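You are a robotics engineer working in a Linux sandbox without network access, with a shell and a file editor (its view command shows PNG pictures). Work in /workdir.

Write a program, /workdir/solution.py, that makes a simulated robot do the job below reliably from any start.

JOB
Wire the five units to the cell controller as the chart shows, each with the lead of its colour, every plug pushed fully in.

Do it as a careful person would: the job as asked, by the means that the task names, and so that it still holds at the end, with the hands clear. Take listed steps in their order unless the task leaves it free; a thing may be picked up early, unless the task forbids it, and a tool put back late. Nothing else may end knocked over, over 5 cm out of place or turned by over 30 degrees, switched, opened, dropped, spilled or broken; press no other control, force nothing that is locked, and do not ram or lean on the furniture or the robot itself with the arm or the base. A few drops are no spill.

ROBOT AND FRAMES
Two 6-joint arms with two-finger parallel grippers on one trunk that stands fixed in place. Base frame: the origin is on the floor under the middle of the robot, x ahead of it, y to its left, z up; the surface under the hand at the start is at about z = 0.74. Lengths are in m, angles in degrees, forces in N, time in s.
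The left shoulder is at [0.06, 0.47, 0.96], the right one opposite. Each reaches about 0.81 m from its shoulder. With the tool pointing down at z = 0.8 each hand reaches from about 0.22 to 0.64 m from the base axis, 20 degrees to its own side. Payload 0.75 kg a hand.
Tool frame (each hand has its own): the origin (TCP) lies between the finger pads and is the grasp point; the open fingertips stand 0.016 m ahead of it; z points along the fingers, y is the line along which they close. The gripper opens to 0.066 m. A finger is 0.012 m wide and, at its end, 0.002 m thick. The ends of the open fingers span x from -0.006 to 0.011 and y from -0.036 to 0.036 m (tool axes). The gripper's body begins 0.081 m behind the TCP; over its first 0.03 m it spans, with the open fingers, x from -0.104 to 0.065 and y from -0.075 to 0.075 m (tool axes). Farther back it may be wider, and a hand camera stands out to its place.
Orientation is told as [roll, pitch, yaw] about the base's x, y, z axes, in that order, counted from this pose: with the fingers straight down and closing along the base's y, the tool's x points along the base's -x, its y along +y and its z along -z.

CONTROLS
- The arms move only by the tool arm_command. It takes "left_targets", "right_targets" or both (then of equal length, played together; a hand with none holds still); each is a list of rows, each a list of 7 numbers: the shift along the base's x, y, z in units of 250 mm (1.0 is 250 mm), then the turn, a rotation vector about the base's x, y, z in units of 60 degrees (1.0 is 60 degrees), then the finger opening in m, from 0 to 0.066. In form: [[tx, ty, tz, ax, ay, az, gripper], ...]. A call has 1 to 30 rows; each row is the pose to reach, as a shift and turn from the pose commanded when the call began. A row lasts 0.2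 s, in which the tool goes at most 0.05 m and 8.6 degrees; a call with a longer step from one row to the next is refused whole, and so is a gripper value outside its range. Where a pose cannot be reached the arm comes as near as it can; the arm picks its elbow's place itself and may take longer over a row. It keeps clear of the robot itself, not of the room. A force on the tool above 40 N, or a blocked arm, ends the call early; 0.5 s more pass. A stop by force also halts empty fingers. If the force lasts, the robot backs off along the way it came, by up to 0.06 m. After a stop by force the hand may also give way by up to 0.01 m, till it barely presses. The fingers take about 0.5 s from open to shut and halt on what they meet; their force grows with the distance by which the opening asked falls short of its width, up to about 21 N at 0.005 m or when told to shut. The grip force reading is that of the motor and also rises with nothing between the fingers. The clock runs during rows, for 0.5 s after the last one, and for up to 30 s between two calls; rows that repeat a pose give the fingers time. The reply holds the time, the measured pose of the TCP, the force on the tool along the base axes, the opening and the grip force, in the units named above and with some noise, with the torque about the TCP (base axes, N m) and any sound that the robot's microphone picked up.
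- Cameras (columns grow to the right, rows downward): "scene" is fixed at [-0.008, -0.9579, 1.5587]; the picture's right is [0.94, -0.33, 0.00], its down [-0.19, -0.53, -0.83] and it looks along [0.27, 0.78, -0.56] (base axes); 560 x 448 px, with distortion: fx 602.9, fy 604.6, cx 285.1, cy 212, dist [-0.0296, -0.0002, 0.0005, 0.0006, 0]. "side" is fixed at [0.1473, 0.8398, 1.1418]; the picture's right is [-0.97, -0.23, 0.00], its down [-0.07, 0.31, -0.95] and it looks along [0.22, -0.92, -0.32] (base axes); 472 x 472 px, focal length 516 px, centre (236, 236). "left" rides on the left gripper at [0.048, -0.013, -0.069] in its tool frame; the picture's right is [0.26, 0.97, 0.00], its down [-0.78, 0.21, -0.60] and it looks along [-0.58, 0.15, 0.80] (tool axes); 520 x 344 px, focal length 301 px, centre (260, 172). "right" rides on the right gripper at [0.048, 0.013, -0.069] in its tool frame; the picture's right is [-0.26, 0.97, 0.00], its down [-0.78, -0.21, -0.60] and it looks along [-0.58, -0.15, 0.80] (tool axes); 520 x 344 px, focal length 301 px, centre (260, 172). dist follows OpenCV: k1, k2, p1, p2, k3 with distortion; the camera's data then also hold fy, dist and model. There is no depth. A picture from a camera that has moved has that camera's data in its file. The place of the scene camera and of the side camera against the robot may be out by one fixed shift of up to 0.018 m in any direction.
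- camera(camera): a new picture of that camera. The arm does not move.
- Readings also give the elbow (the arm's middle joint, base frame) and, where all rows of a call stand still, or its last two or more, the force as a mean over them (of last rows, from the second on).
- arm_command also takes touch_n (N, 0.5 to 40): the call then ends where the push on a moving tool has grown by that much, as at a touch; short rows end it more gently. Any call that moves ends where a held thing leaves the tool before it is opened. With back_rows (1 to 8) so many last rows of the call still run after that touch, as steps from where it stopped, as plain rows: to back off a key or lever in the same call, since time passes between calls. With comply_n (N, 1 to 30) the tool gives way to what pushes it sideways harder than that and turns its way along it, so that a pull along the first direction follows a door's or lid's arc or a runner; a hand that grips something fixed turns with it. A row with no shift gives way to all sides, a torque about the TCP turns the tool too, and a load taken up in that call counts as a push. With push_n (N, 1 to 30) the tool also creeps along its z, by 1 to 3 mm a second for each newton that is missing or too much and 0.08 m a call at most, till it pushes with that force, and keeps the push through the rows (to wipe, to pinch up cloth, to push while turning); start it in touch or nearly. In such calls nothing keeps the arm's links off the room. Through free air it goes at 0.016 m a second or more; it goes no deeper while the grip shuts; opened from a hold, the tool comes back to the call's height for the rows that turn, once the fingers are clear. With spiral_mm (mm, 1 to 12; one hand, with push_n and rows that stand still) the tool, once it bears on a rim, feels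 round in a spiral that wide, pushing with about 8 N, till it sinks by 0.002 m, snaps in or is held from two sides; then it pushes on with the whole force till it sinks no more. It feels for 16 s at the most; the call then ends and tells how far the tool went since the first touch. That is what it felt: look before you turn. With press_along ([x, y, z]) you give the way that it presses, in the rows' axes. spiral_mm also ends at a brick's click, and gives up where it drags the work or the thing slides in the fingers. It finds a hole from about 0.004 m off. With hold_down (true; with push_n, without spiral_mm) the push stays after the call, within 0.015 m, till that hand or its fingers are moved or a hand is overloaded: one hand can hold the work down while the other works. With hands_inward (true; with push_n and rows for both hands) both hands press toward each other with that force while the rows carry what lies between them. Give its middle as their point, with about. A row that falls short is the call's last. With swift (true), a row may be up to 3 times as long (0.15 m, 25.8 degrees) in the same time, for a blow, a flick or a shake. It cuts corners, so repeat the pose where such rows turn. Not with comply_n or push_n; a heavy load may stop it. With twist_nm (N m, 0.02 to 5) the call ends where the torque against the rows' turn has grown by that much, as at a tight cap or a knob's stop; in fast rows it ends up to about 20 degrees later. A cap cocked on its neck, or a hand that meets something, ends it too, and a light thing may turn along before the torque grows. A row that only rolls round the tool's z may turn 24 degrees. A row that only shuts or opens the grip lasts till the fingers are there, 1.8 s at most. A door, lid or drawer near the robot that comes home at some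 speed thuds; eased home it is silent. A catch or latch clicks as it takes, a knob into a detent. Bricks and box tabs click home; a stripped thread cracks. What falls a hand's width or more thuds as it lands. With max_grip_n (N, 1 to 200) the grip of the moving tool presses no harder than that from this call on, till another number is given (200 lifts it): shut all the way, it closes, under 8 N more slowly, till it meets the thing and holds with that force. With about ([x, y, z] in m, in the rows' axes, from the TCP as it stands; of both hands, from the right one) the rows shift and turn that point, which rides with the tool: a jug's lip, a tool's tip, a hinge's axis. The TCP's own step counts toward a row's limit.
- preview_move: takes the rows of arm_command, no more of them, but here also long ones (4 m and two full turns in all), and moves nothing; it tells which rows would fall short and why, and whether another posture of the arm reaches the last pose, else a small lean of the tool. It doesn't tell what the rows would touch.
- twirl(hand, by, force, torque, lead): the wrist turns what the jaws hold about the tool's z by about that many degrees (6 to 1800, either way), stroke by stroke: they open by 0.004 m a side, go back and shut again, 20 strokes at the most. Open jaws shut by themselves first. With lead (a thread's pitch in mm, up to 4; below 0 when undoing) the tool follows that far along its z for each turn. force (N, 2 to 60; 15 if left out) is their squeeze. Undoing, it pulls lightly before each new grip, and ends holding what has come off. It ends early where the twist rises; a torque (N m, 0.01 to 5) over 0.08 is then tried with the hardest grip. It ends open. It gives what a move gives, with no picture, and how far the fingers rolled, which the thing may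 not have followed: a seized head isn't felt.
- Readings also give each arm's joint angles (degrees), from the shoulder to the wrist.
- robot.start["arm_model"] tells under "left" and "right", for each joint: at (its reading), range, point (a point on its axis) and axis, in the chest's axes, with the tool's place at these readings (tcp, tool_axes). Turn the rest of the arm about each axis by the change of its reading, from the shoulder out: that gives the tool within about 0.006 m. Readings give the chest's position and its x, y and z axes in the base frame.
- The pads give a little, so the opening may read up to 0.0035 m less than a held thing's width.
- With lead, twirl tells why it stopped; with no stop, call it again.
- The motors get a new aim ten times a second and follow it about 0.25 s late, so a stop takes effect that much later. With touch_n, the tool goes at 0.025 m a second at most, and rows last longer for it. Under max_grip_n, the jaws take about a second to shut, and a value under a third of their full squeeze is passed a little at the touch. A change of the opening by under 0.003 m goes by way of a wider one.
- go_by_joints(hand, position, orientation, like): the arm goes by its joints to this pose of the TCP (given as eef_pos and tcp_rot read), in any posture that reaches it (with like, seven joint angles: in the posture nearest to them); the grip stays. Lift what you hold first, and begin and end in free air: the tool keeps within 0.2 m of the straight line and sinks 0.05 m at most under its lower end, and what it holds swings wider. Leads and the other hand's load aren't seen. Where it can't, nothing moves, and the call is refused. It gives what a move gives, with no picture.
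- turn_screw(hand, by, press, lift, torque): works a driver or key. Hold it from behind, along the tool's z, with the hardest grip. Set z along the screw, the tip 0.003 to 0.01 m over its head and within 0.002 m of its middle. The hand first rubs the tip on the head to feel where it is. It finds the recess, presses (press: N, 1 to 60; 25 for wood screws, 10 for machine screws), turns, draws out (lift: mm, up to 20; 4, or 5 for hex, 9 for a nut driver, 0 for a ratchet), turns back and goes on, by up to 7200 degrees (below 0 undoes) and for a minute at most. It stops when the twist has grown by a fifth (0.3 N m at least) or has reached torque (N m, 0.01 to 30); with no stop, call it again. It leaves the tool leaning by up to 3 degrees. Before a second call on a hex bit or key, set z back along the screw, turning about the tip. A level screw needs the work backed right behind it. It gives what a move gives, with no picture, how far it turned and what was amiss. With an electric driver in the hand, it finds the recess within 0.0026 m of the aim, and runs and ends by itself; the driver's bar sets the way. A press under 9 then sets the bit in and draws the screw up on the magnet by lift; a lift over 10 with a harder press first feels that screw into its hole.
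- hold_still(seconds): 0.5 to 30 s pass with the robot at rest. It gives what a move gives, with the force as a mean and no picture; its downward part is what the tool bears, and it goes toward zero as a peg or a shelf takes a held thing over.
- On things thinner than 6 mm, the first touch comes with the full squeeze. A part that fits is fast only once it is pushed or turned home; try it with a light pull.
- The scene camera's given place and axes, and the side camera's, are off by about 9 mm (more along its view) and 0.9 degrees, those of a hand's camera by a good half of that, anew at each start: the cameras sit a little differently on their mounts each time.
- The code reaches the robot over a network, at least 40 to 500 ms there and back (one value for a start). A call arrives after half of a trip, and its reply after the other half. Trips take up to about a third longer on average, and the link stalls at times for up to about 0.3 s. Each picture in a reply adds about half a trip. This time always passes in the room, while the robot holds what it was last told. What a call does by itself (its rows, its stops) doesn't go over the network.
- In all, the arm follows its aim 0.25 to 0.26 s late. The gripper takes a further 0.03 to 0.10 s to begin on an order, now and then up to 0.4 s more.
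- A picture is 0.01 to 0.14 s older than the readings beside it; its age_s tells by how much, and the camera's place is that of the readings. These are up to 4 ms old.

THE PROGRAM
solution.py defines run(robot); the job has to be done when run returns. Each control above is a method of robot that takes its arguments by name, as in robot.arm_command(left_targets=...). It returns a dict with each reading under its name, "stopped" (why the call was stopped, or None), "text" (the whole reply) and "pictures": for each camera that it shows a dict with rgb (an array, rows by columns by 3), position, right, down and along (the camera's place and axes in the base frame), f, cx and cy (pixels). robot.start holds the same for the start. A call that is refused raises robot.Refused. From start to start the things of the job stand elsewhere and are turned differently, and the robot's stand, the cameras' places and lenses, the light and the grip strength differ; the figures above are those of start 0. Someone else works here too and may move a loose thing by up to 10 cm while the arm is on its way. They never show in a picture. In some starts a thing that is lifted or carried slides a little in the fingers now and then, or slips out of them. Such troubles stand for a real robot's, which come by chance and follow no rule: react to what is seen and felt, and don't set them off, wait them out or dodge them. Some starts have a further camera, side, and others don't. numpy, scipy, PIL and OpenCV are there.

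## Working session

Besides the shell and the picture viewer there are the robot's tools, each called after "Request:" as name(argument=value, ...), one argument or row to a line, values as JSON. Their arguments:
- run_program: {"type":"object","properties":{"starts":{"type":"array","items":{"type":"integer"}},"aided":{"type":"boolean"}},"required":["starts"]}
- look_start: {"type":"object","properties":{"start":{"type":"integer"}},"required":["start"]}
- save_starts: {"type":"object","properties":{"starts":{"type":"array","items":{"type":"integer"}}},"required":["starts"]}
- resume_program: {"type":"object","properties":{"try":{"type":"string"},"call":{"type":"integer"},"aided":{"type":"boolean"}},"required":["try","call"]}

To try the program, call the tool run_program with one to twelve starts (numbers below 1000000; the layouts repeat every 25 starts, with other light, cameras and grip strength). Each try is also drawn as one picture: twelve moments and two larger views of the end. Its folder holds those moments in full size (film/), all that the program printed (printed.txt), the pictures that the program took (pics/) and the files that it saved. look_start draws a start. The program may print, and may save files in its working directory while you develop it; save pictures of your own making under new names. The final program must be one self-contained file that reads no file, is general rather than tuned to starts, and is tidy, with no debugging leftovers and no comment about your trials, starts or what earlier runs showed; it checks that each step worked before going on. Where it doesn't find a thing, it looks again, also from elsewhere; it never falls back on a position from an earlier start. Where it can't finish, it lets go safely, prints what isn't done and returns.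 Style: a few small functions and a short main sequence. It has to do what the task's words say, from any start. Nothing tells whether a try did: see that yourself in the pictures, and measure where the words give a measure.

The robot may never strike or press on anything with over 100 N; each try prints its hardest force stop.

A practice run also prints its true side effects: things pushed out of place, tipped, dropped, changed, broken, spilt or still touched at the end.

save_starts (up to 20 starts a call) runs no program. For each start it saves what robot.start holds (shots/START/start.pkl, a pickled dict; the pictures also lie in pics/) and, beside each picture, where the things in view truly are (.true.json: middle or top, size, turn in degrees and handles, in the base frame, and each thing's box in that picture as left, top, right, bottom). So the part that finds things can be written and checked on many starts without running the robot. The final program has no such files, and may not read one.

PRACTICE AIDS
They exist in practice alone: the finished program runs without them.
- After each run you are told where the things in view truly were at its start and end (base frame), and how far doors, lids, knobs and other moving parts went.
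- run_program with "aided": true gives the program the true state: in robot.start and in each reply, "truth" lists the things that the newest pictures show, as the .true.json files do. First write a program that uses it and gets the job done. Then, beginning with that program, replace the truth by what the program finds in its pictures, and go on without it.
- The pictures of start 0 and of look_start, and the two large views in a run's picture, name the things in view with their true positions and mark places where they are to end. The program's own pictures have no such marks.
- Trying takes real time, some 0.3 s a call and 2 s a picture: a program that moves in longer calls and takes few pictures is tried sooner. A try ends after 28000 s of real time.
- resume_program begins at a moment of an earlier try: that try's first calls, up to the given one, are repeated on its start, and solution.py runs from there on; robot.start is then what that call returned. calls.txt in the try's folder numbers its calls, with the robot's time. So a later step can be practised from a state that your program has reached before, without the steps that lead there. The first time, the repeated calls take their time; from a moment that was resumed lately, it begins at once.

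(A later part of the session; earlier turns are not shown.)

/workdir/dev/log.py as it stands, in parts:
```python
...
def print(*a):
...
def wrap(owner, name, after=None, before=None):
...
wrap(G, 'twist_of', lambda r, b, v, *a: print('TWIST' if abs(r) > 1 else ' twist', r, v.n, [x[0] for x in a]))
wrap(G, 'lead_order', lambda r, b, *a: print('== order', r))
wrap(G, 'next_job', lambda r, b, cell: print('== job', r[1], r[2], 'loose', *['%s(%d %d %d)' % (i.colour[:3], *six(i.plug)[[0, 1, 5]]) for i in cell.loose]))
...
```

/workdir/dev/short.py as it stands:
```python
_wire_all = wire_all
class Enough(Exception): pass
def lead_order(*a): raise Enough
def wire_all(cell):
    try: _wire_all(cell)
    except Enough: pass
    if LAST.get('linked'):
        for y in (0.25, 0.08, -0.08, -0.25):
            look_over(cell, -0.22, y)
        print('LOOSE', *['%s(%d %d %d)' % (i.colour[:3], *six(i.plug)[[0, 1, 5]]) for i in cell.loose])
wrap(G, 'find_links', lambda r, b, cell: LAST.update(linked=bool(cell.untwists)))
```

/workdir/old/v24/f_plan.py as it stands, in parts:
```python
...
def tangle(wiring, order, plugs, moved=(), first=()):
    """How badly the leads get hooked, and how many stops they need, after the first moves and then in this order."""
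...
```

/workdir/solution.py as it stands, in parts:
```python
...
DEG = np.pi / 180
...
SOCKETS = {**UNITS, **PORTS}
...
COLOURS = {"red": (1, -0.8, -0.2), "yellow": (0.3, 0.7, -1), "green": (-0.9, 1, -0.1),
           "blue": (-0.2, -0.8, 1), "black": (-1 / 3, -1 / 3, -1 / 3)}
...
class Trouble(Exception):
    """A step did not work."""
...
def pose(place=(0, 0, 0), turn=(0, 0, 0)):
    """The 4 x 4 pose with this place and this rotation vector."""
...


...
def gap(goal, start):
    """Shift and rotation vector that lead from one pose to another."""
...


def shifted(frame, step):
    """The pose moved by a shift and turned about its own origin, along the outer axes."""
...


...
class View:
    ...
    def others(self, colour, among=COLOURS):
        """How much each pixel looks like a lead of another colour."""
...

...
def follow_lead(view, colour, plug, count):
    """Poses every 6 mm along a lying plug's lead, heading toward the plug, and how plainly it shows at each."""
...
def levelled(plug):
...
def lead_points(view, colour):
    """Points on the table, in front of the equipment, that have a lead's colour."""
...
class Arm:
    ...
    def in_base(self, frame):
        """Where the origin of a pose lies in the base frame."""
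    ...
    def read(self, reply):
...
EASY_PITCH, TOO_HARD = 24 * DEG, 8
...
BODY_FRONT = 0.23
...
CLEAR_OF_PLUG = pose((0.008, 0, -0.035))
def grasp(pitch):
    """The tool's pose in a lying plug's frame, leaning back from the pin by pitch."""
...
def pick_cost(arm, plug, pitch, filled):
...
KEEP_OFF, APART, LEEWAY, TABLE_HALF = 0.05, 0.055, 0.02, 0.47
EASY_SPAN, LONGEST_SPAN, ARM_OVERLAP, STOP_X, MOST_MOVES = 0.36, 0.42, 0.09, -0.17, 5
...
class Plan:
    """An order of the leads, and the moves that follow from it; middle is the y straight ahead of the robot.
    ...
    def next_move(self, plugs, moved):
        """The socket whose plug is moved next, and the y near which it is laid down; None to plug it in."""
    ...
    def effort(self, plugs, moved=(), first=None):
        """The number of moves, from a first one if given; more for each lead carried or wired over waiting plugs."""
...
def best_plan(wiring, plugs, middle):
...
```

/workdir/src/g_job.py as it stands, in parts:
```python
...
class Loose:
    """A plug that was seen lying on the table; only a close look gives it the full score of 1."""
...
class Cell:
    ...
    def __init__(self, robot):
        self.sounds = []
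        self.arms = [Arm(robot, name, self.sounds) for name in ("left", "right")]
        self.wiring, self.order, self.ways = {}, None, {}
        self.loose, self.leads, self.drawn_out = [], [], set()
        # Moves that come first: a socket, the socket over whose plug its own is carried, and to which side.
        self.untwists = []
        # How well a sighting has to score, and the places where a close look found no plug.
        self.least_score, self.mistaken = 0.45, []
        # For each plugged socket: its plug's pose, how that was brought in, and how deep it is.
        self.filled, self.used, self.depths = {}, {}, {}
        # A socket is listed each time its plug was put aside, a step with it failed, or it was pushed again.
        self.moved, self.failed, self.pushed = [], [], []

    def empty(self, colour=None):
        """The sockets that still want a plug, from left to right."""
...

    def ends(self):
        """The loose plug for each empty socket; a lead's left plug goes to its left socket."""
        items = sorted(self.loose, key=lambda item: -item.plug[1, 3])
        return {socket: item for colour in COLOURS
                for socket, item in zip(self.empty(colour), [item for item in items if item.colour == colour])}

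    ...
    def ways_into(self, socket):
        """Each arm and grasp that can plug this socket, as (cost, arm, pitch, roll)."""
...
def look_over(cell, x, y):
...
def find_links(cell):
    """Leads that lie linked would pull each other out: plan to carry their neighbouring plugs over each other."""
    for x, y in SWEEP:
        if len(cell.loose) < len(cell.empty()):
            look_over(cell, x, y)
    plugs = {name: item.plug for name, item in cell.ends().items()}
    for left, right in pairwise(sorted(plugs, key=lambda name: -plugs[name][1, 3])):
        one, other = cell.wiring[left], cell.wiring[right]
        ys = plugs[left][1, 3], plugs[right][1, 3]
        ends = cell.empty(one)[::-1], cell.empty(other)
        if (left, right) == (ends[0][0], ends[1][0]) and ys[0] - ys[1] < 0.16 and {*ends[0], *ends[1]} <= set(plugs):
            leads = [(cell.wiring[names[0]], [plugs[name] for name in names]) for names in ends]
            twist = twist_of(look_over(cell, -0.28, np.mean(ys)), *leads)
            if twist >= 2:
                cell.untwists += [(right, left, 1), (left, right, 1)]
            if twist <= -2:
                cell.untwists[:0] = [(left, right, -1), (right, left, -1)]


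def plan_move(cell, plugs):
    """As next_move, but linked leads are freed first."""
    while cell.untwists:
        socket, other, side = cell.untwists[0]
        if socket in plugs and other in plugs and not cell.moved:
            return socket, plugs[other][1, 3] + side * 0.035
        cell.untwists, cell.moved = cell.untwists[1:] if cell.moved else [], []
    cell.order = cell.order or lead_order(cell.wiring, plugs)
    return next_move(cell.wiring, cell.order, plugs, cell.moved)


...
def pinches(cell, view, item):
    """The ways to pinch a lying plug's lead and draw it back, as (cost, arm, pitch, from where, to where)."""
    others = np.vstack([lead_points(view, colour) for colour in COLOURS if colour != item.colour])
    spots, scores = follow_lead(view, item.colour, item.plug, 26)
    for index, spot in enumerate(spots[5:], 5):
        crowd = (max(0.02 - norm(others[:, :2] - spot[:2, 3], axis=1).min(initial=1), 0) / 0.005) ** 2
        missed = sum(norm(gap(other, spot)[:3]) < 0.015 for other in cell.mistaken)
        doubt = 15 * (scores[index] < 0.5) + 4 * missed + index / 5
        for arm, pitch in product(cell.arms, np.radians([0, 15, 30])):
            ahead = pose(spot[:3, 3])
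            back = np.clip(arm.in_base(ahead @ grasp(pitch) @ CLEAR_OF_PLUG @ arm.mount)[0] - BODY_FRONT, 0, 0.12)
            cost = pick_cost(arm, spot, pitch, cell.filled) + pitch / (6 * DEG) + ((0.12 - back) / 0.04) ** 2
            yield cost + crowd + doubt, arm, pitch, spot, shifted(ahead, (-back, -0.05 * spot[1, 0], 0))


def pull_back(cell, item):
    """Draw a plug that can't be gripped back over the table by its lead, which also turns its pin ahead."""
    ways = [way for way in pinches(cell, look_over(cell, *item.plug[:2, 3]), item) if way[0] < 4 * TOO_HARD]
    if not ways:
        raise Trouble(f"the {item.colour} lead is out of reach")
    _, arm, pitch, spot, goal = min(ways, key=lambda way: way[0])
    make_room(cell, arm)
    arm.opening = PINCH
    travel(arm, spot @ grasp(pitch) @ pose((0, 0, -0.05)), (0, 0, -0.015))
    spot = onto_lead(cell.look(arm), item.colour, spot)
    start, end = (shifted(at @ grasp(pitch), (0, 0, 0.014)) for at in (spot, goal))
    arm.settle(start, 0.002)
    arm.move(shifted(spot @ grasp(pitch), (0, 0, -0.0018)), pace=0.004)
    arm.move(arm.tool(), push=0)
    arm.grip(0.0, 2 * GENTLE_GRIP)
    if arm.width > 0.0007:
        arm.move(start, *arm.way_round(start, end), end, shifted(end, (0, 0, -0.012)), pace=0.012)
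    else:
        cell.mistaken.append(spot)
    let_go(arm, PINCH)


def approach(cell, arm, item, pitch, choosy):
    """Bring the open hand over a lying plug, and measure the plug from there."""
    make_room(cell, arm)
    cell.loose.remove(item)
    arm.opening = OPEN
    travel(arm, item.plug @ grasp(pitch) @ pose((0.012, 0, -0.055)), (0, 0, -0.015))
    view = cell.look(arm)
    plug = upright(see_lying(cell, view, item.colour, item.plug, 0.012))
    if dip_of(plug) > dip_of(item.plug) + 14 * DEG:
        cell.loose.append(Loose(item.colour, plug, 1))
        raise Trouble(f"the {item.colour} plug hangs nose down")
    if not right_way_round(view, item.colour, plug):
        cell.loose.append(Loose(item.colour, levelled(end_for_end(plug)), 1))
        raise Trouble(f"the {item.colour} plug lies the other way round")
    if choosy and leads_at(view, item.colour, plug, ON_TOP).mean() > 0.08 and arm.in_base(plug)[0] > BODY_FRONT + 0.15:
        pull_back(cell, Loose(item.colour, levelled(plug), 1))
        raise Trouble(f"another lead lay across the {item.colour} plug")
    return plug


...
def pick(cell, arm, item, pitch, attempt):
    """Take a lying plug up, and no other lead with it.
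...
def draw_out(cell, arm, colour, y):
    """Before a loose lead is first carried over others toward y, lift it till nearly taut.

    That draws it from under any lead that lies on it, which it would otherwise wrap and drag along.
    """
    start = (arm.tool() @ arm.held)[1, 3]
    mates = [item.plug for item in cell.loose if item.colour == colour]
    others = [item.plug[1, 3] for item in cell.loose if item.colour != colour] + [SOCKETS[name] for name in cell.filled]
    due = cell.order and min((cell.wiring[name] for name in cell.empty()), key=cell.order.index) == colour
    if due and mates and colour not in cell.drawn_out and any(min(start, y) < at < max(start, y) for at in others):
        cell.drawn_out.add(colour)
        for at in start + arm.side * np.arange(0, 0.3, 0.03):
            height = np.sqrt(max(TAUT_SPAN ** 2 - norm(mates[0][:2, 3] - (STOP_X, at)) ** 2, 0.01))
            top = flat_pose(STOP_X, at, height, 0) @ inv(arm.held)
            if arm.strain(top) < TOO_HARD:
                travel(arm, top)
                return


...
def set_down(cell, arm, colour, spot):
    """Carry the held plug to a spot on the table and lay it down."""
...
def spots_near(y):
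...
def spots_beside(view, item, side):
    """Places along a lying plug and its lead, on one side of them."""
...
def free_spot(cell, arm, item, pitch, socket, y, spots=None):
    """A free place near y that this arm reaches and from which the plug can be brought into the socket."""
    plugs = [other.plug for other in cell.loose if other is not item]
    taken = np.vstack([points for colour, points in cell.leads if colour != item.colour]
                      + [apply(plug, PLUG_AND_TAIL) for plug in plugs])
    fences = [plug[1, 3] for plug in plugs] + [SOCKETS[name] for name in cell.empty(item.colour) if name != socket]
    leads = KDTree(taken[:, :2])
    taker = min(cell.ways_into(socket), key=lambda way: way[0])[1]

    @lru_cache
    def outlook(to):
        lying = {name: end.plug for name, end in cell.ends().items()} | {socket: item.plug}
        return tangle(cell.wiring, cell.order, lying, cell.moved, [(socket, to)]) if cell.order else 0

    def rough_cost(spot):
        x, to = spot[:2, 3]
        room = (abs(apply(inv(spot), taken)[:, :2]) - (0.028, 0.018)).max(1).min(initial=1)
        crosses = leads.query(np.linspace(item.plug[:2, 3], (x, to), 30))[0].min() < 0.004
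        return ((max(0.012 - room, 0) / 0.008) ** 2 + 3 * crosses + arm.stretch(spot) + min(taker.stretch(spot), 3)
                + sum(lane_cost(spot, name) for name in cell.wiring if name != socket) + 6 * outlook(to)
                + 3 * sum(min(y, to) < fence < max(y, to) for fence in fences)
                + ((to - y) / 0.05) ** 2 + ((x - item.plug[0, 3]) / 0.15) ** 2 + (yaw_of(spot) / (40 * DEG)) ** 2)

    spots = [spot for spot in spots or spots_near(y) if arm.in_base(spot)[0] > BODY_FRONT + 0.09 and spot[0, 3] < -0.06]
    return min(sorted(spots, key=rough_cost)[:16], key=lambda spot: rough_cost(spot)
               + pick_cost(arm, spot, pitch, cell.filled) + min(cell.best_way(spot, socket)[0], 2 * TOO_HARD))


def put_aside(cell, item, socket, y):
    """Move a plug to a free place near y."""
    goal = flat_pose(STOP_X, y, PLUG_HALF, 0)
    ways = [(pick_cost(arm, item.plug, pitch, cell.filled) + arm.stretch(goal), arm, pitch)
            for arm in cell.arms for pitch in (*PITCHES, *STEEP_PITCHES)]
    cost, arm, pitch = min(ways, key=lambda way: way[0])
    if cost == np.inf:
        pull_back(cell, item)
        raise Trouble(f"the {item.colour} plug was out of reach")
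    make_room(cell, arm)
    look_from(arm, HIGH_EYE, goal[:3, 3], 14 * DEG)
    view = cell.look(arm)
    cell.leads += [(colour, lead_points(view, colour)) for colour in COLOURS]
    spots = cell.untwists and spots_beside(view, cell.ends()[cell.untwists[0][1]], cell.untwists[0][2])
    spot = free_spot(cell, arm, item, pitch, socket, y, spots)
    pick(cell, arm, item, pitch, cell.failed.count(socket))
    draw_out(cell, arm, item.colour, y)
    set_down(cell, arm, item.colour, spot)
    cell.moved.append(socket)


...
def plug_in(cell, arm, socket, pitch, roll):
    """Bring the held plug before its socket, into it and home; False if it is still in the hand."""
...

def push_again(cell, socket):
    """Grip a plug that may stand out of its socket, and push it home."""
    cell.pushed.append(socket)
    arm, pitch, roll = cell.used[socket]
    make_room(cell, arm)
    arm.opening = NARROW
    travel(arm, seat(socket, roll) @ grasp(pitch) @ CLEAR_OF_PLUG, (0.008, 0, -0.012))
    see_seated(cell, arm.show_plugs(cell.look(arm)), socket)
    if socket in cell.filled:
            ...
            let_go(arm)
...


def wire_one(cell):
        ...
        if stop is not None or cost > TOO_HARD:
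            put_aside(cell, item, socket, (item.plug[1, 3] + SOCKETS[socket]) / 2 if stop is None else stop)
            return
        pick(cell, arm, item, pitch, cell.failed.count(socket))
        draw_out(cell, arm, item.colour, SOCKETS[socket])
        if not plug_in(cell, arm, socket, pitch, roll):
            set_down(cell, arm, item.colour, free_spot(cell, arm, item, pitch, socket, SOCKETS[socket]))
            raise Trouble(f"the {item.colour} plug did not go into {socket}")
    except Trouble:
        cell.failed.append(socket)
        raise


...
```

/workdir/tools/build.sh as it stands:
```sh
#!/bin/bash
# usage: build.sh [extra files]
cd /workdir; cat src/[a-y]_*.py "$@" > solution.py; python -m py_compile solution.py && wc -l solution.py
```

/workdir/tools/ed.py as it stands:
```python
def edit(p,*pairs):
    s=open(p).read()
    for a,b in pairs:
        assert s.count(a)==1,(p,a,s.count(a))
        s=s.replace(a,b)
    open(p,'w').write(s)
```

```bash
cd /workdir && python - <<'E'
exec(open('tools/ed.py').read())
edit('src/g_job.py',
('''        self.wiring, self.order, self.ways = {}, None, {}
''','''        self.wiring, self.plan, self.ways = {}, None, {}
'''),
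('''        # Moves that come first: a socket, the socket over whose plug its own is carried, and to which side.
''','''        # Moves that come first: a socket, the socket beside whose plug its own is laid, and how far to the left.
'''),
('''        # A socket is listed each time its plug was put aside, a step with it failed, or it was pushed again.
''','''        # A socket is listed each time its plug was moved, a step with it failed, or it was pushed again.
'''),
('''    """Leads that lie linked would pull each other out: plan to carry their neighbouring plugs over each other."""
''','''    """Linked leads would pull each other out: plan to make room and carry their nearest plugs over each other."""
'''),
('''                cell.untwists += [(right, left, 1), (left, right, 1)]
''','''                cell.untwists += [(ends[0][1], left, 0.12), (right, left, 0.035), (left, right, 0.035)]
'''),
('''                cell.untwists[:0] = [(left, right, -1), (right, left, -1)]
''','''                cell.untwists[:0] = [(ends[1][1], right, -0.12), (left, right, -0.035), (right, left, -0.035)]
'''),
('''    """As next_move, but linked leads are freed first."""
    while cell.untwists:
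        socket, other, side = cell.untwists[0]
        if socket in plugs and other in plugs and not cell.moved:
            return socket, plugs[other][1, 3] + side * 0.035
        cell.untwists, cell.moved = cell.untwists[1:] if cell.moved else [], []
    cell.order = cell.order or lead_order(cell.wiring, plugs)
    return next_move(cell.wiring, cell.order, plugs, cell.moved)
''','''    """As Plan.next_move, but linked leads are freed first."""
    while cell.untwists and {*cell.untwists[0][:2]} <= set(plugs):
        socket, other, offset = cell.untwists[0]
        has_room = cell.wiring[socket] == cell.wiring[other] and abs(gap(plugs[socket], plugs[other])[1]) > 0.1
        if not (cell.moved or has_room):
            return socket, plugs[other][1, 3] + offset
        cell.untwists, cell.moved = cell.untwists[1:], []
    cell.untwists = []
    cell.plan = cell.plan or best_plan(cell.wiring, plugs, -cell.arms[0].state[1])
    return cell.plan.next_move(plugs, cell.moved)
'''),
('''    others = np.vstack([lead_points(view, colour) for colour in COLOURS if colour != item.colour])
    spots, scores = follow_lead(view, item.colour, item.plug, 26)
    for index, spot in enumerate(spots[5:], 5):
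        crowd = (max(0.02 - norm(others[:, :2] - spot[:2, 3], axis=1).min(initial=1), 0) / 0.005) ** 2
        missed = sum(norm(gap(other, spot)[:3]) < 0.015 for other in cell.mistaken)
        doubt = 15 * (scores[index] < 0.5) + 4 * missed + index / 5
        for arm, pitch in product(cell.arms, np.radians([0, 15, 30])):
            ahead = pose(spot[:3, 3])
            back = np.clip(arm.in_base(ahead @ grasp(pitch) @ CLEAR_OF_PLUG @ arm.mount)[0] - BODY_FRONT, 0, 0.12)
            cost = pick_cost(arm, spot, pitch, cell.filled) + pitch / (6 * DEG) + ((0.12 - back) / 0.04) ** 2
            yield cost + crowd + doubt, arm, pitch, spot, shifted(ahead, (-back, -0.05 * spot[1, 0], 0))


def pull_back(cell, item):
    """Draw a plug that can't be gripped back over the table by its lead, which also turns its pin ahead."""
    ways = [way for way in pinches(cell, look_over(cell, *item.plug[:2, 3]), item) if way[0] < 4 * TOO_HARD]
''','''    others = KDTree(np.vstack([lead_points(view, colour) for colour in COLOURS if colour != item.colour])[:, :2])
    anchors = [plug for name, plug in cell.filled.items() if cell.wiring[name] == item.colour]
    spots, scores = follow_lead(view, item.colour, item.plug, 26)
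    for index, spot in enumerate(spots[5:], 5):
        crowd = (max(0.02 - others.query(spot[:2, 3])[0], 0) / 0.005) ** 2
        missed = sum(norm(gap(other, spot)[:3]) < 0.015 for other in cell.mistaken)
        doubt = 15 * (scores[index] < 0.5) + 4 * missed + index / 5
        for arm, pitch in product(cell.arms, np.radians([0, 15, 30])):
            ahead = pose(spot[:3, 3])
            room = arm.in_base(ahead @ grasp(pitch) @ CLEAR_OF_PLUG @ arm.mount)[0] - BODY_FRONT
            for back in np.clip(room, 0, (0.12, 0.06)):
                goal = shifted(ahead, (-back, -0.05 * spot[1, 0], 0))
                crosses = others.query(np.linspace(spot, goal, 25)[:, :2, 3])[0].min() < 0.005
                if all(norm(gap(goal, anchor)[:3]) + 0.006 * index < LONGEST_SPAN for anchor in anchors):
                    cost = pick_cost(arm, spot, pitch, cell.filled) + pitch / (6 * DEG) + ((0.12 - back) / 0.04) ** 2
                    yield cost + crowd + doubt + 2 * TOO_HARD * crosses, arm, pitch, spot, goal


def pull_back(cell, item, limit=np.inf):
    """Draw a plug that can't be gripped back over the table by its lead, which also turns its pin ahead."""
    ways = [way for way in pinches(cell, look_over(cell, *item.plug[:2, 3]), item) if way[0] < limit]
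'''),
('''    if arm.width > 0.0007:
''','''    if 0.0007 < arm.width < 0.0048:
'''),
('''        pull_back(cell, Loose(item.colour, levelled(plug), 1))
''','''        pull_back(cell, Loose(item.colour, levelled(plug), 1), 2 * TOO_HARD)
'''),
('''    due = cell.order and min((cell.wiring[name] for name in cell.empty()), key=cell.order.index) == colour
    if due and mates and colour not in cell.drawn_out and any(min(start, y) < at < max(start, y) for at in others):
''','''    passes = any(min(start, y) < at < max(start, y) for at in others)
    if cell.plan and mates and passes and colour not in cell.drawn_out:
'''),
('''    leads = KDTree(taken[:, :2])
    taker = min(cell.ways_into(socket), key=lambda way: way[0])[1]

    @lru_cache
    def outlook(to):
        lying = {name: end.plug for name, end in cell.ends().items()} | {socket: item.plug}
        return tangle(cell.wiring, cell.order, lying, cell.moved, [(socket, to)]) if cell.order else 0
''','''    leads = KDTree(taken[:, :2])
    taker = min(cell.ways_into(socket), key=lambda way: way[0])[1]
    lying = {name: end.plug for name, end in cell.ends(item).items()}

    @lru_cache
    def outlook(to):
        swaps = any((to - lying[name][1, 3]) * np.sign(SOCKETS[socket] - SOCKETS[name]) < 0.025
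                    for name in cell.empty(item.colour) if name != socket and name in lying)
        return 4 * swaps + (cell.plan.effort(lying | {socket: item.plug}, cell.moved, (socket, to)) if cell.plan else 0)
'''),
(''' + 6 * outlook(to)
''',''' + 2.5 * outlook(to)
'''),
('''    spots = [spot for spot in spots or spots_near(y) if arm.in_base(spot)[0] > BODY_FRONT + 0.09 and spot[0, 3] < -0.06]
''','''    spots = [spot for spot in spots or spots_near(y)
             if arm.in_base(spot)[0] > BODY_FRONT + 0.09 and spot[0, 3] < -0.06 and abs(spot[1, 3]) < TABLE_HALF]
'''),
('''    def ends(self):
        """The loose plug for each empty socket; a lead's left plug goes to its left socket."""
        items = sorted(self.loose, key=lambda item: -item.plug[1, 3])
''','''    def ends(self, *more):
        """The loose plug, also from those given, for each empty socket; a lead's left plug goes to its left socket."""
        items = sorted({*self.loose, *more}, key=lambda item: -item.plug[1, 3])
'''),
('''    spots = cell.untwists and spots_beside(view, cell.ends()[cell.untwists[0][1]], cell.untwists[0][2])
    spot = free_spot(cell, arm, item, pitch, socket, y, spots)
    pick(cell, arm, item, pitch, cell.failed.count(socket))
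    draw_out(cell, arm, item.colour, y)
    set_down(cell, arm, item.colour, spot)
    cell.moved.append(socket)
''','''    spots = [spot for _, other, offset in cell.untwists[:1] if cell.wiring[other] != item.colour
             for spot in spots_beside(view, cell.ends()[other], np.sign(offset))]
    spot = free_spot(cell, arm, item, pitch, socket, y, spots)
    pick(cell, arm, item, pitch, cell.failed.count(socket))
    draw_out(cell, arm, item.colour, y)
    set_down(cell, arm, item.colour, spot)
'''),
('''            put_aside(cell, item, socket, (item.plug[1, 3] + SOCKETS[socket]) / 2 if stop is None else stop)
            return
        pick(cell, arm, item, pitch, cell.failed.count(socket))
        draw_out(cell, arm, item.colour, SOCKETS[socket])
        if not plug_in(cell, arm, socket, pitch, roll):
            set_down(cell, arm, item.colour, free_spot(cell, arm, item, pitch, socket, SOCKETS[socket]))
            raise Trouble(f"the {item.colour} plug did not go into {socket}")
    except Trouble:
        cell.failed.append(socket)
        raise
''','''            put_aside(cell, item, socket, (item.plug[1, 3] + SOCKETS[socket]) / 2 if stop is None else stop)
        else:
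            bring_in(cell, item, socket, arm, pitch, roll)
    except Trouble:
        cell.failed.append(socket)
        raise
    cell.moved.append(socket)
'''),
('''def push_again(cell, socket):
''','''def bring_in(cell, item, socket, arm, pitch, roll):
    """Take a lying plug into its socket; if it won't go in, lay it down before it."""
    pick(cell, arm, item, pitch, cell.failed.count(socket))
    draw_out(cell, arm, item.colour, SOCKETS[socket])
    if not plug_in(cell, arm, socket, pitch, roll):
        set_down(cell, arm, item.colour, free_spot(cell, arm, item, pitch, socket, SOCKETS[socket]))
        raise Trouble(f"the {item.colour} plug did not go into {socket}")


def push_again(cell, socket):
'''))
edit('dev/log.py',("wrap(G, 'lead_order', lambda r, b, *a: print('== order', r))","wrap(G, 'best_plan', lambda r, b, *a: print('== order', list(r.ends)))"))
edit('dev/short.py',("def lead_order(*a)","def best_plan(*a)"))
E
tools/build.sh dev/log.py; python -m pyflakes solution.py 2>/dev/null | head; awk 'length>120' src/*.py
```

```text
1860 solution.py
```

```bash
cd /workdir && python -c "
from scipy.spatial import KDTree; import numpy as np
t=KDTree(np.zeros((0,2))); print(t.query([0,0]), t.query(np.zeros((3,2)))[0])
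print(np.clip(0.1,0,(0.12,0.06)))
exec(open('solution.py').read())
"; rm -f log.txt; mkdir -p old/v25 && cp src/*.py old/v25/
```

```text
(inf, np.int64(0)) [inf inf inf]
[0.1  0.06]
```

Request:
run_program(
  starts=[229,249,247,243],
)

```text
start 229: the program ran to its end; ended at 1017 s after 620 calls; force stops 1, the hardest at 40 N; side effects: none; picture: runs/025_start229/film.png
truly, at the start (base frame, m): blue lead middle [0.345, 0.177, 0.743]; blue plug middle [0.443, 0.272, 0.747], turned -63.0 degrees; blue plug middle [0.477, 0.211, 0.748], turned -62.0 degrees; red lead middle [0.354, 0.148, 0.743]; red plug middle [0.49, 0.152, 0.747], turned -102.0 degrees; red plug middle [0.474, 0.083, 0.747], turned -102.0 degrees; black lead middle [0.32, -0.049, 0.743]; black plug middle [0.455, -0.03, 0.747], turned -97.0 degrees; black plug middle [0.447, -0.1, 0.747], turned -97.0 degrees; yellow lead middle [0.332, -0.197, 0.743]; yellow plug middle [0.455, -0.14, 0.747], turned -80.0 degrees; yellow plug middle [0.467, -0.209, 0.748], turned -79.0 degrees; green lead middle [0.369, -0.264, 0.743]; green plug middle [0.505, -0.284, 0.747], turned -114.0 degrees; green plug middle [0.476, -0.348, 0.747], turned -113.0 degrees
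truly, at the end (base frame, m): blue lead middle [0.415, -0.075, 0.756]; blue plug middle [0.53, 0.055, 0.781], turned -91.0 degrees; blue plug middle [0.53, -0.22, 0.781], turned -90.0 degrees; red lead middle [0.405, 0.207, 0.755]; red plug middle [0.53, 0.3, 0.781], turned -91.0 degrees; red plug middle [0.531, 0.105, 0.782], turned -90.0 degrees; black lead middle [0.427, -0.211, 0.755]; black plug middle [0.53, -0.045, 0.782], turned -90.0 degrees; black plug middle [0.531, -0.37, 0.782], turned -90.0 degrees; yellow lead middle [0.429, 0.048, 0.757]; yellow plug middle [0.53, 0.195, 0.781], turned -90.0 degrees; yellow plug middle [0.53, 0.005, 0.782], turned 94.0 degrees; green lead middle [0.436, -0.158, 0.755]; green plug middle [0.531, -0.145, 0.781], turned -90.0 degrees; green plug middle [0.53, -0.295, 0.781], turned -90.0 degrees
truly, parts that move: brown mailer right inner wall turns from 90 (shut) to 0 (open) degrees: 0 at the start, 0 to 0 on the way, 0 at the end
[32] TWIST -2.0 14 ['blue', 'red']
[275] STOP stopped in row 3 (right hand): the force on the tool passed its limit at 40 N (the readings are from after the stop); the commanded pose is now the measured one
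[597] CHECKED 0 [] {'SUPPLY': 9.8, '24 V': 10.0, 'IN 2': 9.8, 'STOP': 9.1, 'LAMP': 10.0, 'OUT 3': 10.0, 'HORN': 10.0, 'OUT 1': 8.0, 'IN 1': 9.0, 'DOOR': 9.3}
[619] CHECKED 0 [] {'SUPPLY': 9.7, '24 V': 10.0, 'IN 2': 9.9, 'STOP': 9.1, 'LAMP': 10.0, 'OUT 3': 10.0, 'HORN': 10.0, 'OUT 1': 8.0, 'IN 1': 9.0, 'DOOR': 9.4}
sim s 1017 calls 620 real s 2564 cpu 224

start 249: the program ran to its end; ended at 1374 s after 667 calls; force stops 0; side effects: none; picture: runs/025_start249/film.png
truly, at the start (base frame, m): blue lead middle [0.268, 0.22, 0.743]; blue plug middle [0.346, 0.33, 0.748], turned -44.0 degrees; blue plug middle [0.392, 0.277, 0.747], turned -52.0 degrees; red lead middle [0.309, 0.235, 0.743]; red plug middle [0.443, 0.211, 0.747], turned -116.0 degrees; red plug middle [0.413, 0.147, 0.747], turned -113.0 degrees; black lead middle [0.369, -0.017, 0.743]; black plug middle [0.492, 0.039, 0.747], turned -85.0 degrees; black plug middle [0.504, -0.031, 0.747], turned -81.0 degrees; yellow lead middle [0.316, -0.042, 0.744]; yellow plug middle [0.447, -0.08, 0.747], turned -120.0 degrees; yellow plug middle [0.411, -0.14, 0.747], turned -119.0 degrees; green lead middle [0.385, -0.17, 0.743]; green plug middle [0.517, -0.201, 0.747], turned -119.0 degrees; green plug middle [0.485, -0.264, 0.747], turned -119.0 degrees
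truly, at the end (base frame, m): blue lead middle [0.414, -0.027, 0.758]; blue plug middle [0.53, 0.105, 0.781], turned -90.0 degrees; blue plug middle [0.53, -0.17, 0.781], turned -90.0 degrees; red lead middle [0.405, 0.26, 0.755]; red plug middle [0.53, 0.35, 0.781], turned -91.0 degrees; red plug middle [0.53, 0.155, 0.781], turned -90.0 degrees; black lead middle [0.427, -0.159, 0.759]; black plug middle [0.531, 0.005, 0.782], turned -90.0 degrees; black plug middle [0.531, -0.32, 0.782], turned -90.0 degrees; yellow lead middle [0.405, 0.143, 0.756]; yellow plug middle [0.531, 0.245, 0.782], turned -90.0 degrees; yellow plug middle [0.53, 0.055, 0.781], turned -91.0 degrees; green lead middle [0.403, -0.178, 0.754]; green plug middle [0.531, -0.095, 0.782], turned -89.0 degrees; green plug middle [0.53, -0.245, 0.781], turned -90.0 degrees
truly, parts that move: brown mailer right inner wall turns from 90 (shut) to 0 (open) degrees: 0 at the start, 0 to 0 on the way, 0 at the end
[40] TWIST -2.0 18 ['blue', 'red']
[134] Trying again: the blue plug could not be gripped
[306] Trying again: the yellow plug could not be gripped
[380] Trying again: the green plug could not be gripped
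[537] Trying again: the yellow plug could not be gripped
[666] CHECKED 0 [] {'SUPPLY': 9.6, '24 V': 9.9, 'LAMP': 10.0, 'OUT 3': 10.0, 'HORN': 10.0, 'OUT 1': 10.0, 'IN 2': 9.3, 'STOP': 9.1, 'IN 1': 9.1, 'DOOR': 9.5}
sim s 1374 calls 667 real s 2963 cpu 256

start 247: the program ran to its end; ended at 1038 s after 593 calls; force stops 0; side effects: none; picture: runs/025_start247/film.png
truly, at the start (base frame, m): blue lead middle [0.278, 0.138, 0.743]; blue plug middle [0.369, 0.239, 0.747], turned -57.0 degrees; blue plug middle [0.407, 0.18, 0.747], turned -57.0 degrees; red lead middle [0.362, 0.101, 0.743]; red plug middle [0.498, 0.093, 0.747], turned -108.0 degrees; red plug middle [0.476, 0.027, 0.747], turned -108.0 degrees; black lead middle [0.369, -0.056, 0.743]; black plug middle [0.5, -0.016, 0.747], turned -88.0 degrees; black plug middle [0.502, -0.086, 0.747], turned -88.0 degrees; yellow lead middle [0.29, -0.164, 0.743]; yellow plug middle [0.426, -0.166, 0.747], turned -106.0 degrees; yellow plug middle [0.407, -0.233, 0.747], turned -106.0 degrees; green lead middle [0.386, -0.447, 0.743]; green plug middle [0.47, -0.339, 0.747], turned -53.0 degrees; green plug middle [0.512, -0.395, 0.747], turned -53.0 degrees
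truly, at the end (base frame, m): blue lead middle [0.415, -0.131, 0.757]; blue plug middle [0.531, 0.005, 0.782], turned -90.0 degrees; blue plug middle [0.53, -0.27, 0.781], turned -89.0 degrees; red lead middle [0.405, 0.159, 0.757]; red plug middle [0.53, 0.25, 0.782], turned -90.0 degrees; red plug middle [0.531, 0.055, 0.782], turned -91.0 degrees; black lead middle [0.426, -0.256, 0.759]; black plug middle [0.531, -0.095, 0.782], turned -91.0 degrees; black plug middle [0.531, -0.42, 0.782], turned -90.0 degrees; yellow lead middle [0.405, 0.058, 0.756]; yellow plug middle [0.53, 0.145, 0.781], turned -90.0 degrees; yellow plug middle [0.53, -0.045, 0.781], turned -88.0 degrees; green lead middle [0.403, -0.264, 0.754]; green plug middle [0.53, -0.195, 0.781], turned -89.0 degrees; green plug middle [0.53, -0.345, 0.781], turned -89.0 degrees
truly, parts that move: brown mailer right inner wall turns from 90 (shut) to 0 (open) degrees: 0 at the start, 0 to 0 on the way, 0 at the end
[31] TWIST -2.0 14 ['blue', 'red']
[570] CHECKED 0 [] {'SUPPLY': 10.0, '24 V': 10.0, 'OUT 3': 8.9, 'LAMP': 9.4, 'OUT 1': 8.0, 'STOP': 9.6, 'IN 2': 9.0, 'HORN': 10.0, 'IN 1': 10.0, 'DOOR': 9.3}
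[592] CHECKED 0 [] {'SUPPLY': 10.0, '24 V': 10.0, 'OUT 3': 9.1, 'LAMP': 9.5, 'OUT 1': 8.0, 'STOP': 9.6, 'IN 2': 9.0, 'HORN': 10.0, 'IN 1': 10.0, 'DOOR': 9.4}
sim s 1038 calls 593 real s 2453 cpu 217

start 243: the program ran to its end; ended at 1023 s after 618 calls; force stops 3, the hardest at 47 N; side effects: none; picture: runs/025_start243/film.png
truly, at the start (base frame, m): blue lead middle [0.331, 0.255, 0.743]; blue plug middle [0.439, 0.339, 0.747], turned -70.0 degrees; blue plug middle [0.465, 0.272, 0.747], turned -64.0 degrees; red lead middle [0.33, 0.203, 0.743]; red plug middle [0.465, 0.182, 0.747], turned -114.0 degrees; red plug middle [0.436, 0.118, 0.747], turned -114.0 degrees; black lead middle [0.335, -0.034, 0.743]; black plug middle [0.436, 0.057, 0.747], turned -63.0 degrees; black plug middle [0.468, -0.006, 0.747], turned -61.0 degrees; yellow lead middle [0.272, -0.106, 0.743]; yellow plug middle [0.39, -0.037, 0.747], turned -75.0 degrees; yellow plug middle [0.409, -0.105, 0.747], turned -75.0 degrees; green lead middle [0.311, -0.368, 0.743]; green plug middle [0.422, -0.288, 0.747], turned -69.0 degrees; green plug middle [0.447, -0.354, 0.747], turned -69.0 degrees; wiring chart middle [0.71, 0.155, 0.873], turned -101.0 degrees
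truly, at the end (base frame, m): blue lead middle [0.365, -0.028, 0.757]; blue plug middle [0.481, 0.105, 0.782], turned -91.0 degrees; blue plug middle [0.48, -0.17, 0.781], turned -90.0 degrees; red lead middle [0.355, 0.253, 0.757]; red plug middle [0.48, 0.35, 0.782], turned -91.0 degrees; red plug middle [0.481, 0.155, 0.782], turned -91.0 degrees; black lead middle [0.375, -0.159, 0.759]; black plug middle [0.48, 0.004, 0.782], turned -87.0 degrees; black plug middle [0.481, -0.32, 0.782], turned -90.0 degrees; yellow lead middle [0.355, 0.157, 0.756]; yellow plug middle [0.48, 0.246, 0.782], turned -91.0 degrees; yellow plug middle [0.48, 0.056, 0.781], turned -92.0 degrees; green lead middle [0.353, -0.167, 0.754]; green plug middle [0.48, -0.095, 0.781], turned -89.0 degrees; green plug middle [0.48, -0.245, 0.781], turned -89.0 degrees
[34] TWIST -2.0 15 ['blue', 'red']
[413] STOP stopped in row 3 (left hand): the force on the tool passed its limit at 40 N (the readings are from after the stop); the commanded pose is now the measured one
[504] Trying again: the blue plug could not be gripped
[519] STOP stopped in row 3 (left hand): the force on the tool passed its limit at 42 N (the readings are from after the stop); the commanded pose is now the measured one
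[520] STOP stopped in row 2 (left hand): the force on the tool passed its limit at 47 N (the readings are from after the stop); the commanded pose is now the measured one
[522] Trying again: the blue plug could not be gripped
[617] CHECKED 0 [] {'SUPPLY': 10.0, '24 V': 10.0, 'STOP': 9.5, 'OUT 3': 9.0, 'LAMP': 9.8, 'OUT 1': 10.0, 'IN 2': 9.9, 'HORN': 10.0, 'IN 1': 10.0, 'DOOR': 9.5}
sim s 1023 calls 618 real s 2433 cpu 209
```

```bash
cd /workdir; python tools/jobs.py 025_229 025_249 025_247 025_243
```

```text
025_229 TWIST -2.0 14 ['blue', 'red'] | c42 l red(-71,102)>24 V@51=(-170,51) | c65 l blu(-67,230)>DOOR@136=(-126,154) | c88 l red(-55,171)>SUPPLY@121=(-165,109) | ORDER red yel gre bla blu | c111 l blu(-103,292)>IN@1000=(-110,411) | c134 l blu(-118,155)>DOOR@357=(-90,357) | c156 l red(-164,110)>SUPPLY | c195 l red(-169,51)>24 V | c229 r yel(-90,-120)>STOP@80=(-210,66) | c251 r yel(-76,-202)>IN@2000 | c283 r bla(-81,-79)>HORN@-424=(-90,-424) | c309 r bla(-60,-9)>OUT@1000=(-110,-311) | c332 l yel(-203,63)>STOP | c363 r gre(-105,-261)>LAMP | c393 r gre(-54,-228)>OUT@3000 | c424 r bla(-107,-315)>OUT@1000=(-210,-33) | c445 r bla(-86,-420)>HORN | c475 r bla(-201,-34)>OUT@1000 | c507 l blu(-88,360)>DOOR@19=(-210,20) | c529 l blu(-104,409)>IN@1000 | c560 r blu(-204,23)>DOOR 

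025_249 TWIST -2.0 18 ['blue', 'red'] | c50 l red(-132,117)>24 V@60=(-190,60) | c74 l blu(-153,247)>DOOR@146=(-140,149) | c97 l red(-102,181)>SUPPLY@113=(-121,90) | ORDER red gre bla yel blu | c121 l blu(-200,300)>IN@1000 | !blue plug could not be gripped | c148 l blu(-201,303)>IN@1000=(-190,411) | c174 l blu(-137,148)>DOOR@358=(-110,358) | c195 l red(-120,89)>SUPPLY | c226 l red(-186,60)>24 V | c267 l yel(-98,-109)>STOP@113=(-190,99) | c293 r yel(-126,-168)>IN@2000 | !yellow plug could not be gripped | c313 r yel(-134,-170)>IN@2000=(-210,45) | c337 r gre(-60,-294)>LAMP | c367 r gre(-29,-230)>OUT@3000 | !green plug could not be gripped | c385 r gre(-30,-233)>OUT@3000 | c430 r bla(-40,-60)>HORN | c462 r bla(-44,3)>OUT@1000 | c492 l yel(-207,45)>IN@2000 | c524 l yel(-189,98)>STOP | !yellow plug could not be gripped | c541 l yel(-190,101)>STOP | c574 l blu(-109,360)>DOOR@12=(-210,-1) | c596 l blu(-181,413)>IN@1000 | c628 r blu(-206,-4)>DOOR 

025_247 TWIST -2.0 14 ['blue', 'red'] | c41 l red(-69,96)>24 V@42=(-170,98) | c65 l blu(-138,249)>DOOR@127=(-111,157) | c89 l red(-47,162)>SUPPLY@122=(-104,123) | ORDER red gre yel bla blu | c113 l blu(-177,308)>IN@1000=(-170,411) | c136 l blu(-110,157)>DOOR@356=(-110,356) | c157 l red(-104,121)>SUPPLY | c188 l red(-169,98)>24 V | c221 r yel(-119,-95)>STOP@158=(-210,144) | c246 r yel(-130,-160)>IN@2000=(-190,106) | c267 r gre(-75,-271)>OUT@3000 | c296 r gre(-32,-325)>LAMP | c328 r bla(-42,-16)>HORN@-80=(-90,-80) | c349 r bla(-44,53)>OUT@1000 | c381 l yel(-210,143)>STOP | c411 r yel(-185,110)>IN@2000 | c440 r bla(-88,-80)>HORN | c474 l blu(-111,358)>DOOR@19=(-210,34) | c496 l blu(-158,409)>IN@1000 | c533 r blu(-209,37)>DOOR 

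025_243 TWIST -2.0 15 ['blue', 'red'] | c42 l red(-59,88)>24 V@31=(-170,31) | c65 l blu(-30,241)>DOOR@116=(-67,119) | c88 l red(-30,152)>SUPPLY@82=(-133,90) | ORDER red gre yel bla blu | c111 l blu(-56,309)>IN@1000=(-90,411) | c134 l blu(-66,116)>DOOR@356=(-170,356) | c155 l red(-130,95)>SUPPLY | c185 l red(-164,30)>24 V | c216 l yel(-105,-67)>STOP | c252 l yel(-74,-127)>IN@2000=(-170,62) | c274 r gre(-73,-319)>OUT@3000 | c305 r gre(-48,-382)>LAMP | c364 r bla(-27,-36)>HORN@-80=(-90,-80) | c387 l bla(-58,27)>OUT@1000 | c418 l yel(-170,59)>IN@2000 | c457 r bla(-86,-83)>HORN | c490 l blu(-164,365)>DOOR@16 | !blue plug could not be gripped | c508 l blu(-166,366)>DOOR@16 | !blue plug could not be gripped | c526 l blu(-164,367)>DOOR@16=(-170,3) | c549 l blu(-100,404)>IN@1000 | c579 r blu(-164,4)>DOOR 
```

View /workdir/runs/025_start229/film.png

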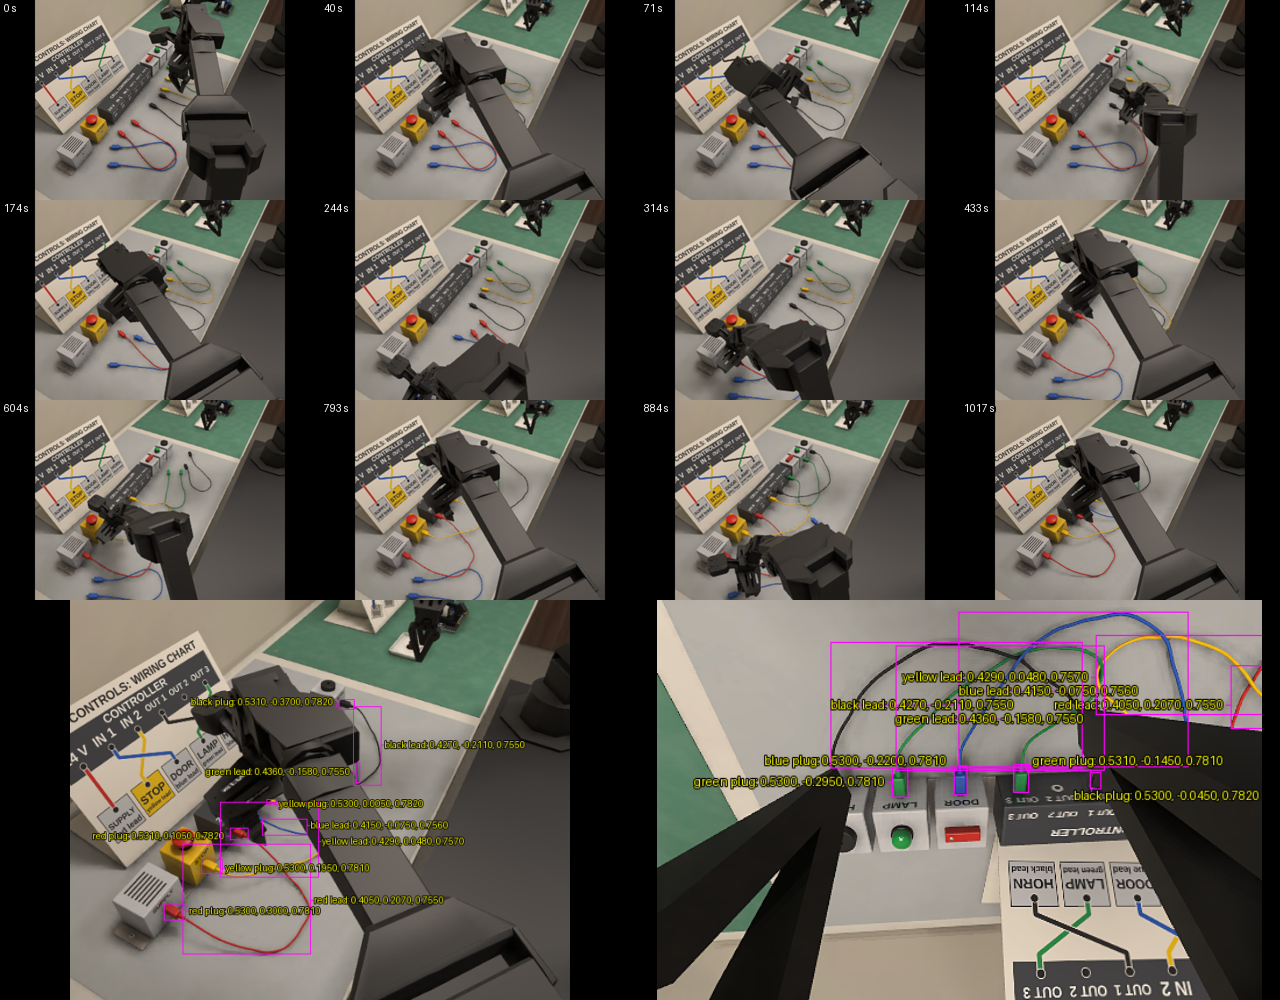

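```bash
cd /workdir && grep -h -i "twist" runs/025_start229/log.txt; cat tools/lg.sh; tools/lg.sh 025_start249 121 150 m | cut -c1-200 | head -70
```

```text
TWIST -2.0 14 ['blue', 'red']
 twist 0 15 ['red', 'black']
 twist 0 16 ['black', 'yellow']
 twist 0.0 17 ['yellow', 'green']
#!/bin/bash
# usage: lg.sh run from to [m]
f=/workdir/runs/$1/log.txt
awk -v a=$2 -v b=$3 '{ if (match($0,/call [0-9]+/)) c=substr($0,RSTART+5,RLENGTH-5)+0; if (c>=a && c<=b) print }' $f | grep -v -E "^   ( *File|Trace|  +[a-z_]+\(|  +r = |  +raise|   *[~^]|raise|<run|\^|$)|probe" | if [ -z "$4" ]; then grep -v "     move\|     grip"; else cat; fi | cut -c1-200
 look 41 l call 121 seen 2 corr [ 0.1  0.1  0.2 -0.   0.   0. ] w 65.8
== pick t=285 call 121 left ('blue', [-200.0, 300.0, 44.0]) 24 0
     move l   [-1.   2.9  0.   0.9 -0.3 -0.4] q [133. -39.  41. 123.] F [ 2.5 -2.3  5.2]
 look 42 l call 123 seen 0 corr [0. 0. 0. 0. 0. 0.] w 32.0
   lying blue [-200.1  300.     7.6   -0.5    0.3   44.5] tip [-182.9  316.8    7.4] 0.93 d [ 0.5 -0.   0.1 -0.4  0.5  0. ]
     grip 0.001  w 0.0
     move l   [-2.5  0.8 -0.2  0.1  0.   0. ] q [133. -45.  34. 125.] F [-8.2  4.8  5.3]
     grip 0.032  w 32.0
 look 43 l call 127 seen 0 corr [0. 0. 0. 0. 0. 0.] w 32.0
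   lying blue [-199.9  299.7    8.1   -0.5    0.5   44.4] tip [-182.8  316.5    7.8] 0.87 d [-0.1 -0.3  0.6 -0.3  0.6 -0.1]
     move l   [-0.2 -0.3 -0.6  0.1 -0.3 -0. ] q [132. -47.  33. 128.] F [-6.8  3.8  5.3]
     move l   [ 0.6 -0.6  0.7 -0.1 -0.3 -0. ] q [132. -49.  32. 129.] F [-8.2  3.8  8.6]
     grip 0.0 5 w 28.6
     grip 0.0 5 w 28.6
     move l  0 [-0.7  0.5 -0.2  0.1  0.4 -0.1] q [132. -47.  32. 127.] F [-0.1 -2.5 -0.2]
     grip 0.032  w 31.8
     move l   [ 0.4 -2.4  2.7 -0.4 -0.   0.2] q [132. -39.  38. 122.] F [ 6.7 -6.6 -7.5]
Trying again: the blue plug could not be gripped
   [1, 3] + SOCKETS[socket]) / 2 if stop is None else stop)
== recover t=316 call 134
== next_job t=316 call 134
     move l   [ 3.5 -3.  -0.8 -1.2  0.4 -0.6] q [93.  4. 86. 22.] F [-9.2  5.3 -7.4]
 look 44 l call 136 seen 4 corr [ 0.2 -0.  -0.1 -0.1 -0.1 -0.1] w 65.7
   survey red (-186 59 -31) 0.62 (-120 89 -29) 0.75
   survey yellow (-97 -111 -29) 0.72
   survey blue (-137 148 -26) 0.75
     move r   [ 3.5  0.7 -2.  -0.   0.5  0.7] q [94.  8. 83. 18.] F [3.3 1.3 0.1]
 look 45 r call 138 seen 5 corr [ 0.   0.2 -0.1 -0.  -0.1  0.1] w 66.1
   survey red (-187 61 -32) 0.76 (-120 90 -28) 0.77
   survey yellow (-133 -169 -29) 0.74 (-98 -109 -29) 0.75
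   survey green (-59 -293 -28) 0.79 (-27 -231 -28) 0.75
   survey blue (-138 150 -25) 0.79
   survey black (-40 -60 8) 0.84
     move l   [ 5.1 -1.6 -1.4  0.1  0.2  0.4] q [96. 18. 77.  9.] F [ 6.7 -4.   5.7]
 look 46 l call 140 seen 7 corr [-0.5 -0.6 -0.3  0.1 -0.1  0.1] w 65.7
   survey red (-119 88 -29) 0.74 (-186 58 -33) 0.63
   survey yellow (-133 -170 -27) 0.68 (-98 -110 -32) 0.58
   survey blue (-137 148 -26) 0.75
   survey black (-51 8 5) 0.85 (-39 -60 8) 0.81
     move r   [-1.8  0.9 -3.1 -0.5  0.3  0.1] q [91. -5. 94. 30.] F [-6.7 -6.5 -6. ]
 look 47 r call 142 seen 3 corr [ 0.   0.2  0.2 -0.  -0.   0. ] w 66.1
   survey yellow (-133 -169 -29) 0.74
   survey green (-27 -230 -27) 0.74 (-60 -293 -28) 0.77
     move l   [ 0.8 -0.1 -4.   0.4  0.6 -0.5] q [89. -9. 98. 32.] F [-0.6  1.1 -2.2]
 look 48 l call 144 seen 2 corr [0.1 0.1 0.2 0.  0.  0. ] w 65.7
   survey red (-119 88 -29) 0.72
   survey blue (-137 148 -26) 0.76
     move r   [ 0.6 -0.  -3.4 -0.5  1.  -0.4] q [99. 23. 76.  5.] F [ 0.8  0.7 -0.7]
 look 49 r call 146 seen 7 corr [-0.2 -0.  -0.4 -0.  -0.  -0.1] w 66.1
   survey red (-187 61 -31) 0.75 (-120 90 -28) 0.75
   survey yellow (-133 -169 -29) 0.73 (-98 -109 -29) 0.77
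   survey green (-59 -293 -28) 0.79
   survey blue (-201 302 44) 0.78 (-138 150 -25) 0.78
   survey black (-52 8 5) 0.85 (-39 -60 8) 0.85
== job IN 1 0.425 loose red(-120 90 -28) red(-187 61 -32) yel(-98 -109 -29) yel(-133 -169 -29) gre(-59 -293 -28) gre(-27 -231 -28) blu(-138 150 -25) blu(-201 302 44) bla(-39 -60 8) bla(-52 8 5)
== put_aside t=354 call 146 ('blue', [-201.0, 303.0, 44.0]) IN 1 24
     move l   [ 1.7 -0.4 -3.5  0.2  0.4 -0.3] q [ 86. -11. 112.  34.] F [-5.6  4.9 -5.8]
 look 50 l call 148 seen 2 corr [ 0.1  0.1  0.2 -0.   0.   0. ] w 65.7
== pick t=363 call 148 left ('blue', [-201.0, 303.0, 44.0]) 24 1
     move l   [-3.6  1.6 -2.8  1.  -0.3 -0.2] q [134. -39.  40. 124.] F [ 1.9 -3.3  5.8]
 look 51 l call 150 seen 0 corr [0. 0. 0. 0. 0. 0.] w 31.8
   lying blue [-200.7  301.1    7.5   -0.6    0.6   44.1] tip [-183.5  317.8    7.1] 0.91 d [-0.9 -1.6 -0.  -0.3  0.8 -0.2]
     grip 0.001  w 0.1
     move l   [-0.9  0.4  0.4 -0.  -0.  -0.1] q [134. -46.  33. 125.] F [-3.8  2.4  5.8]
     grip 0.032  w 31.8
```

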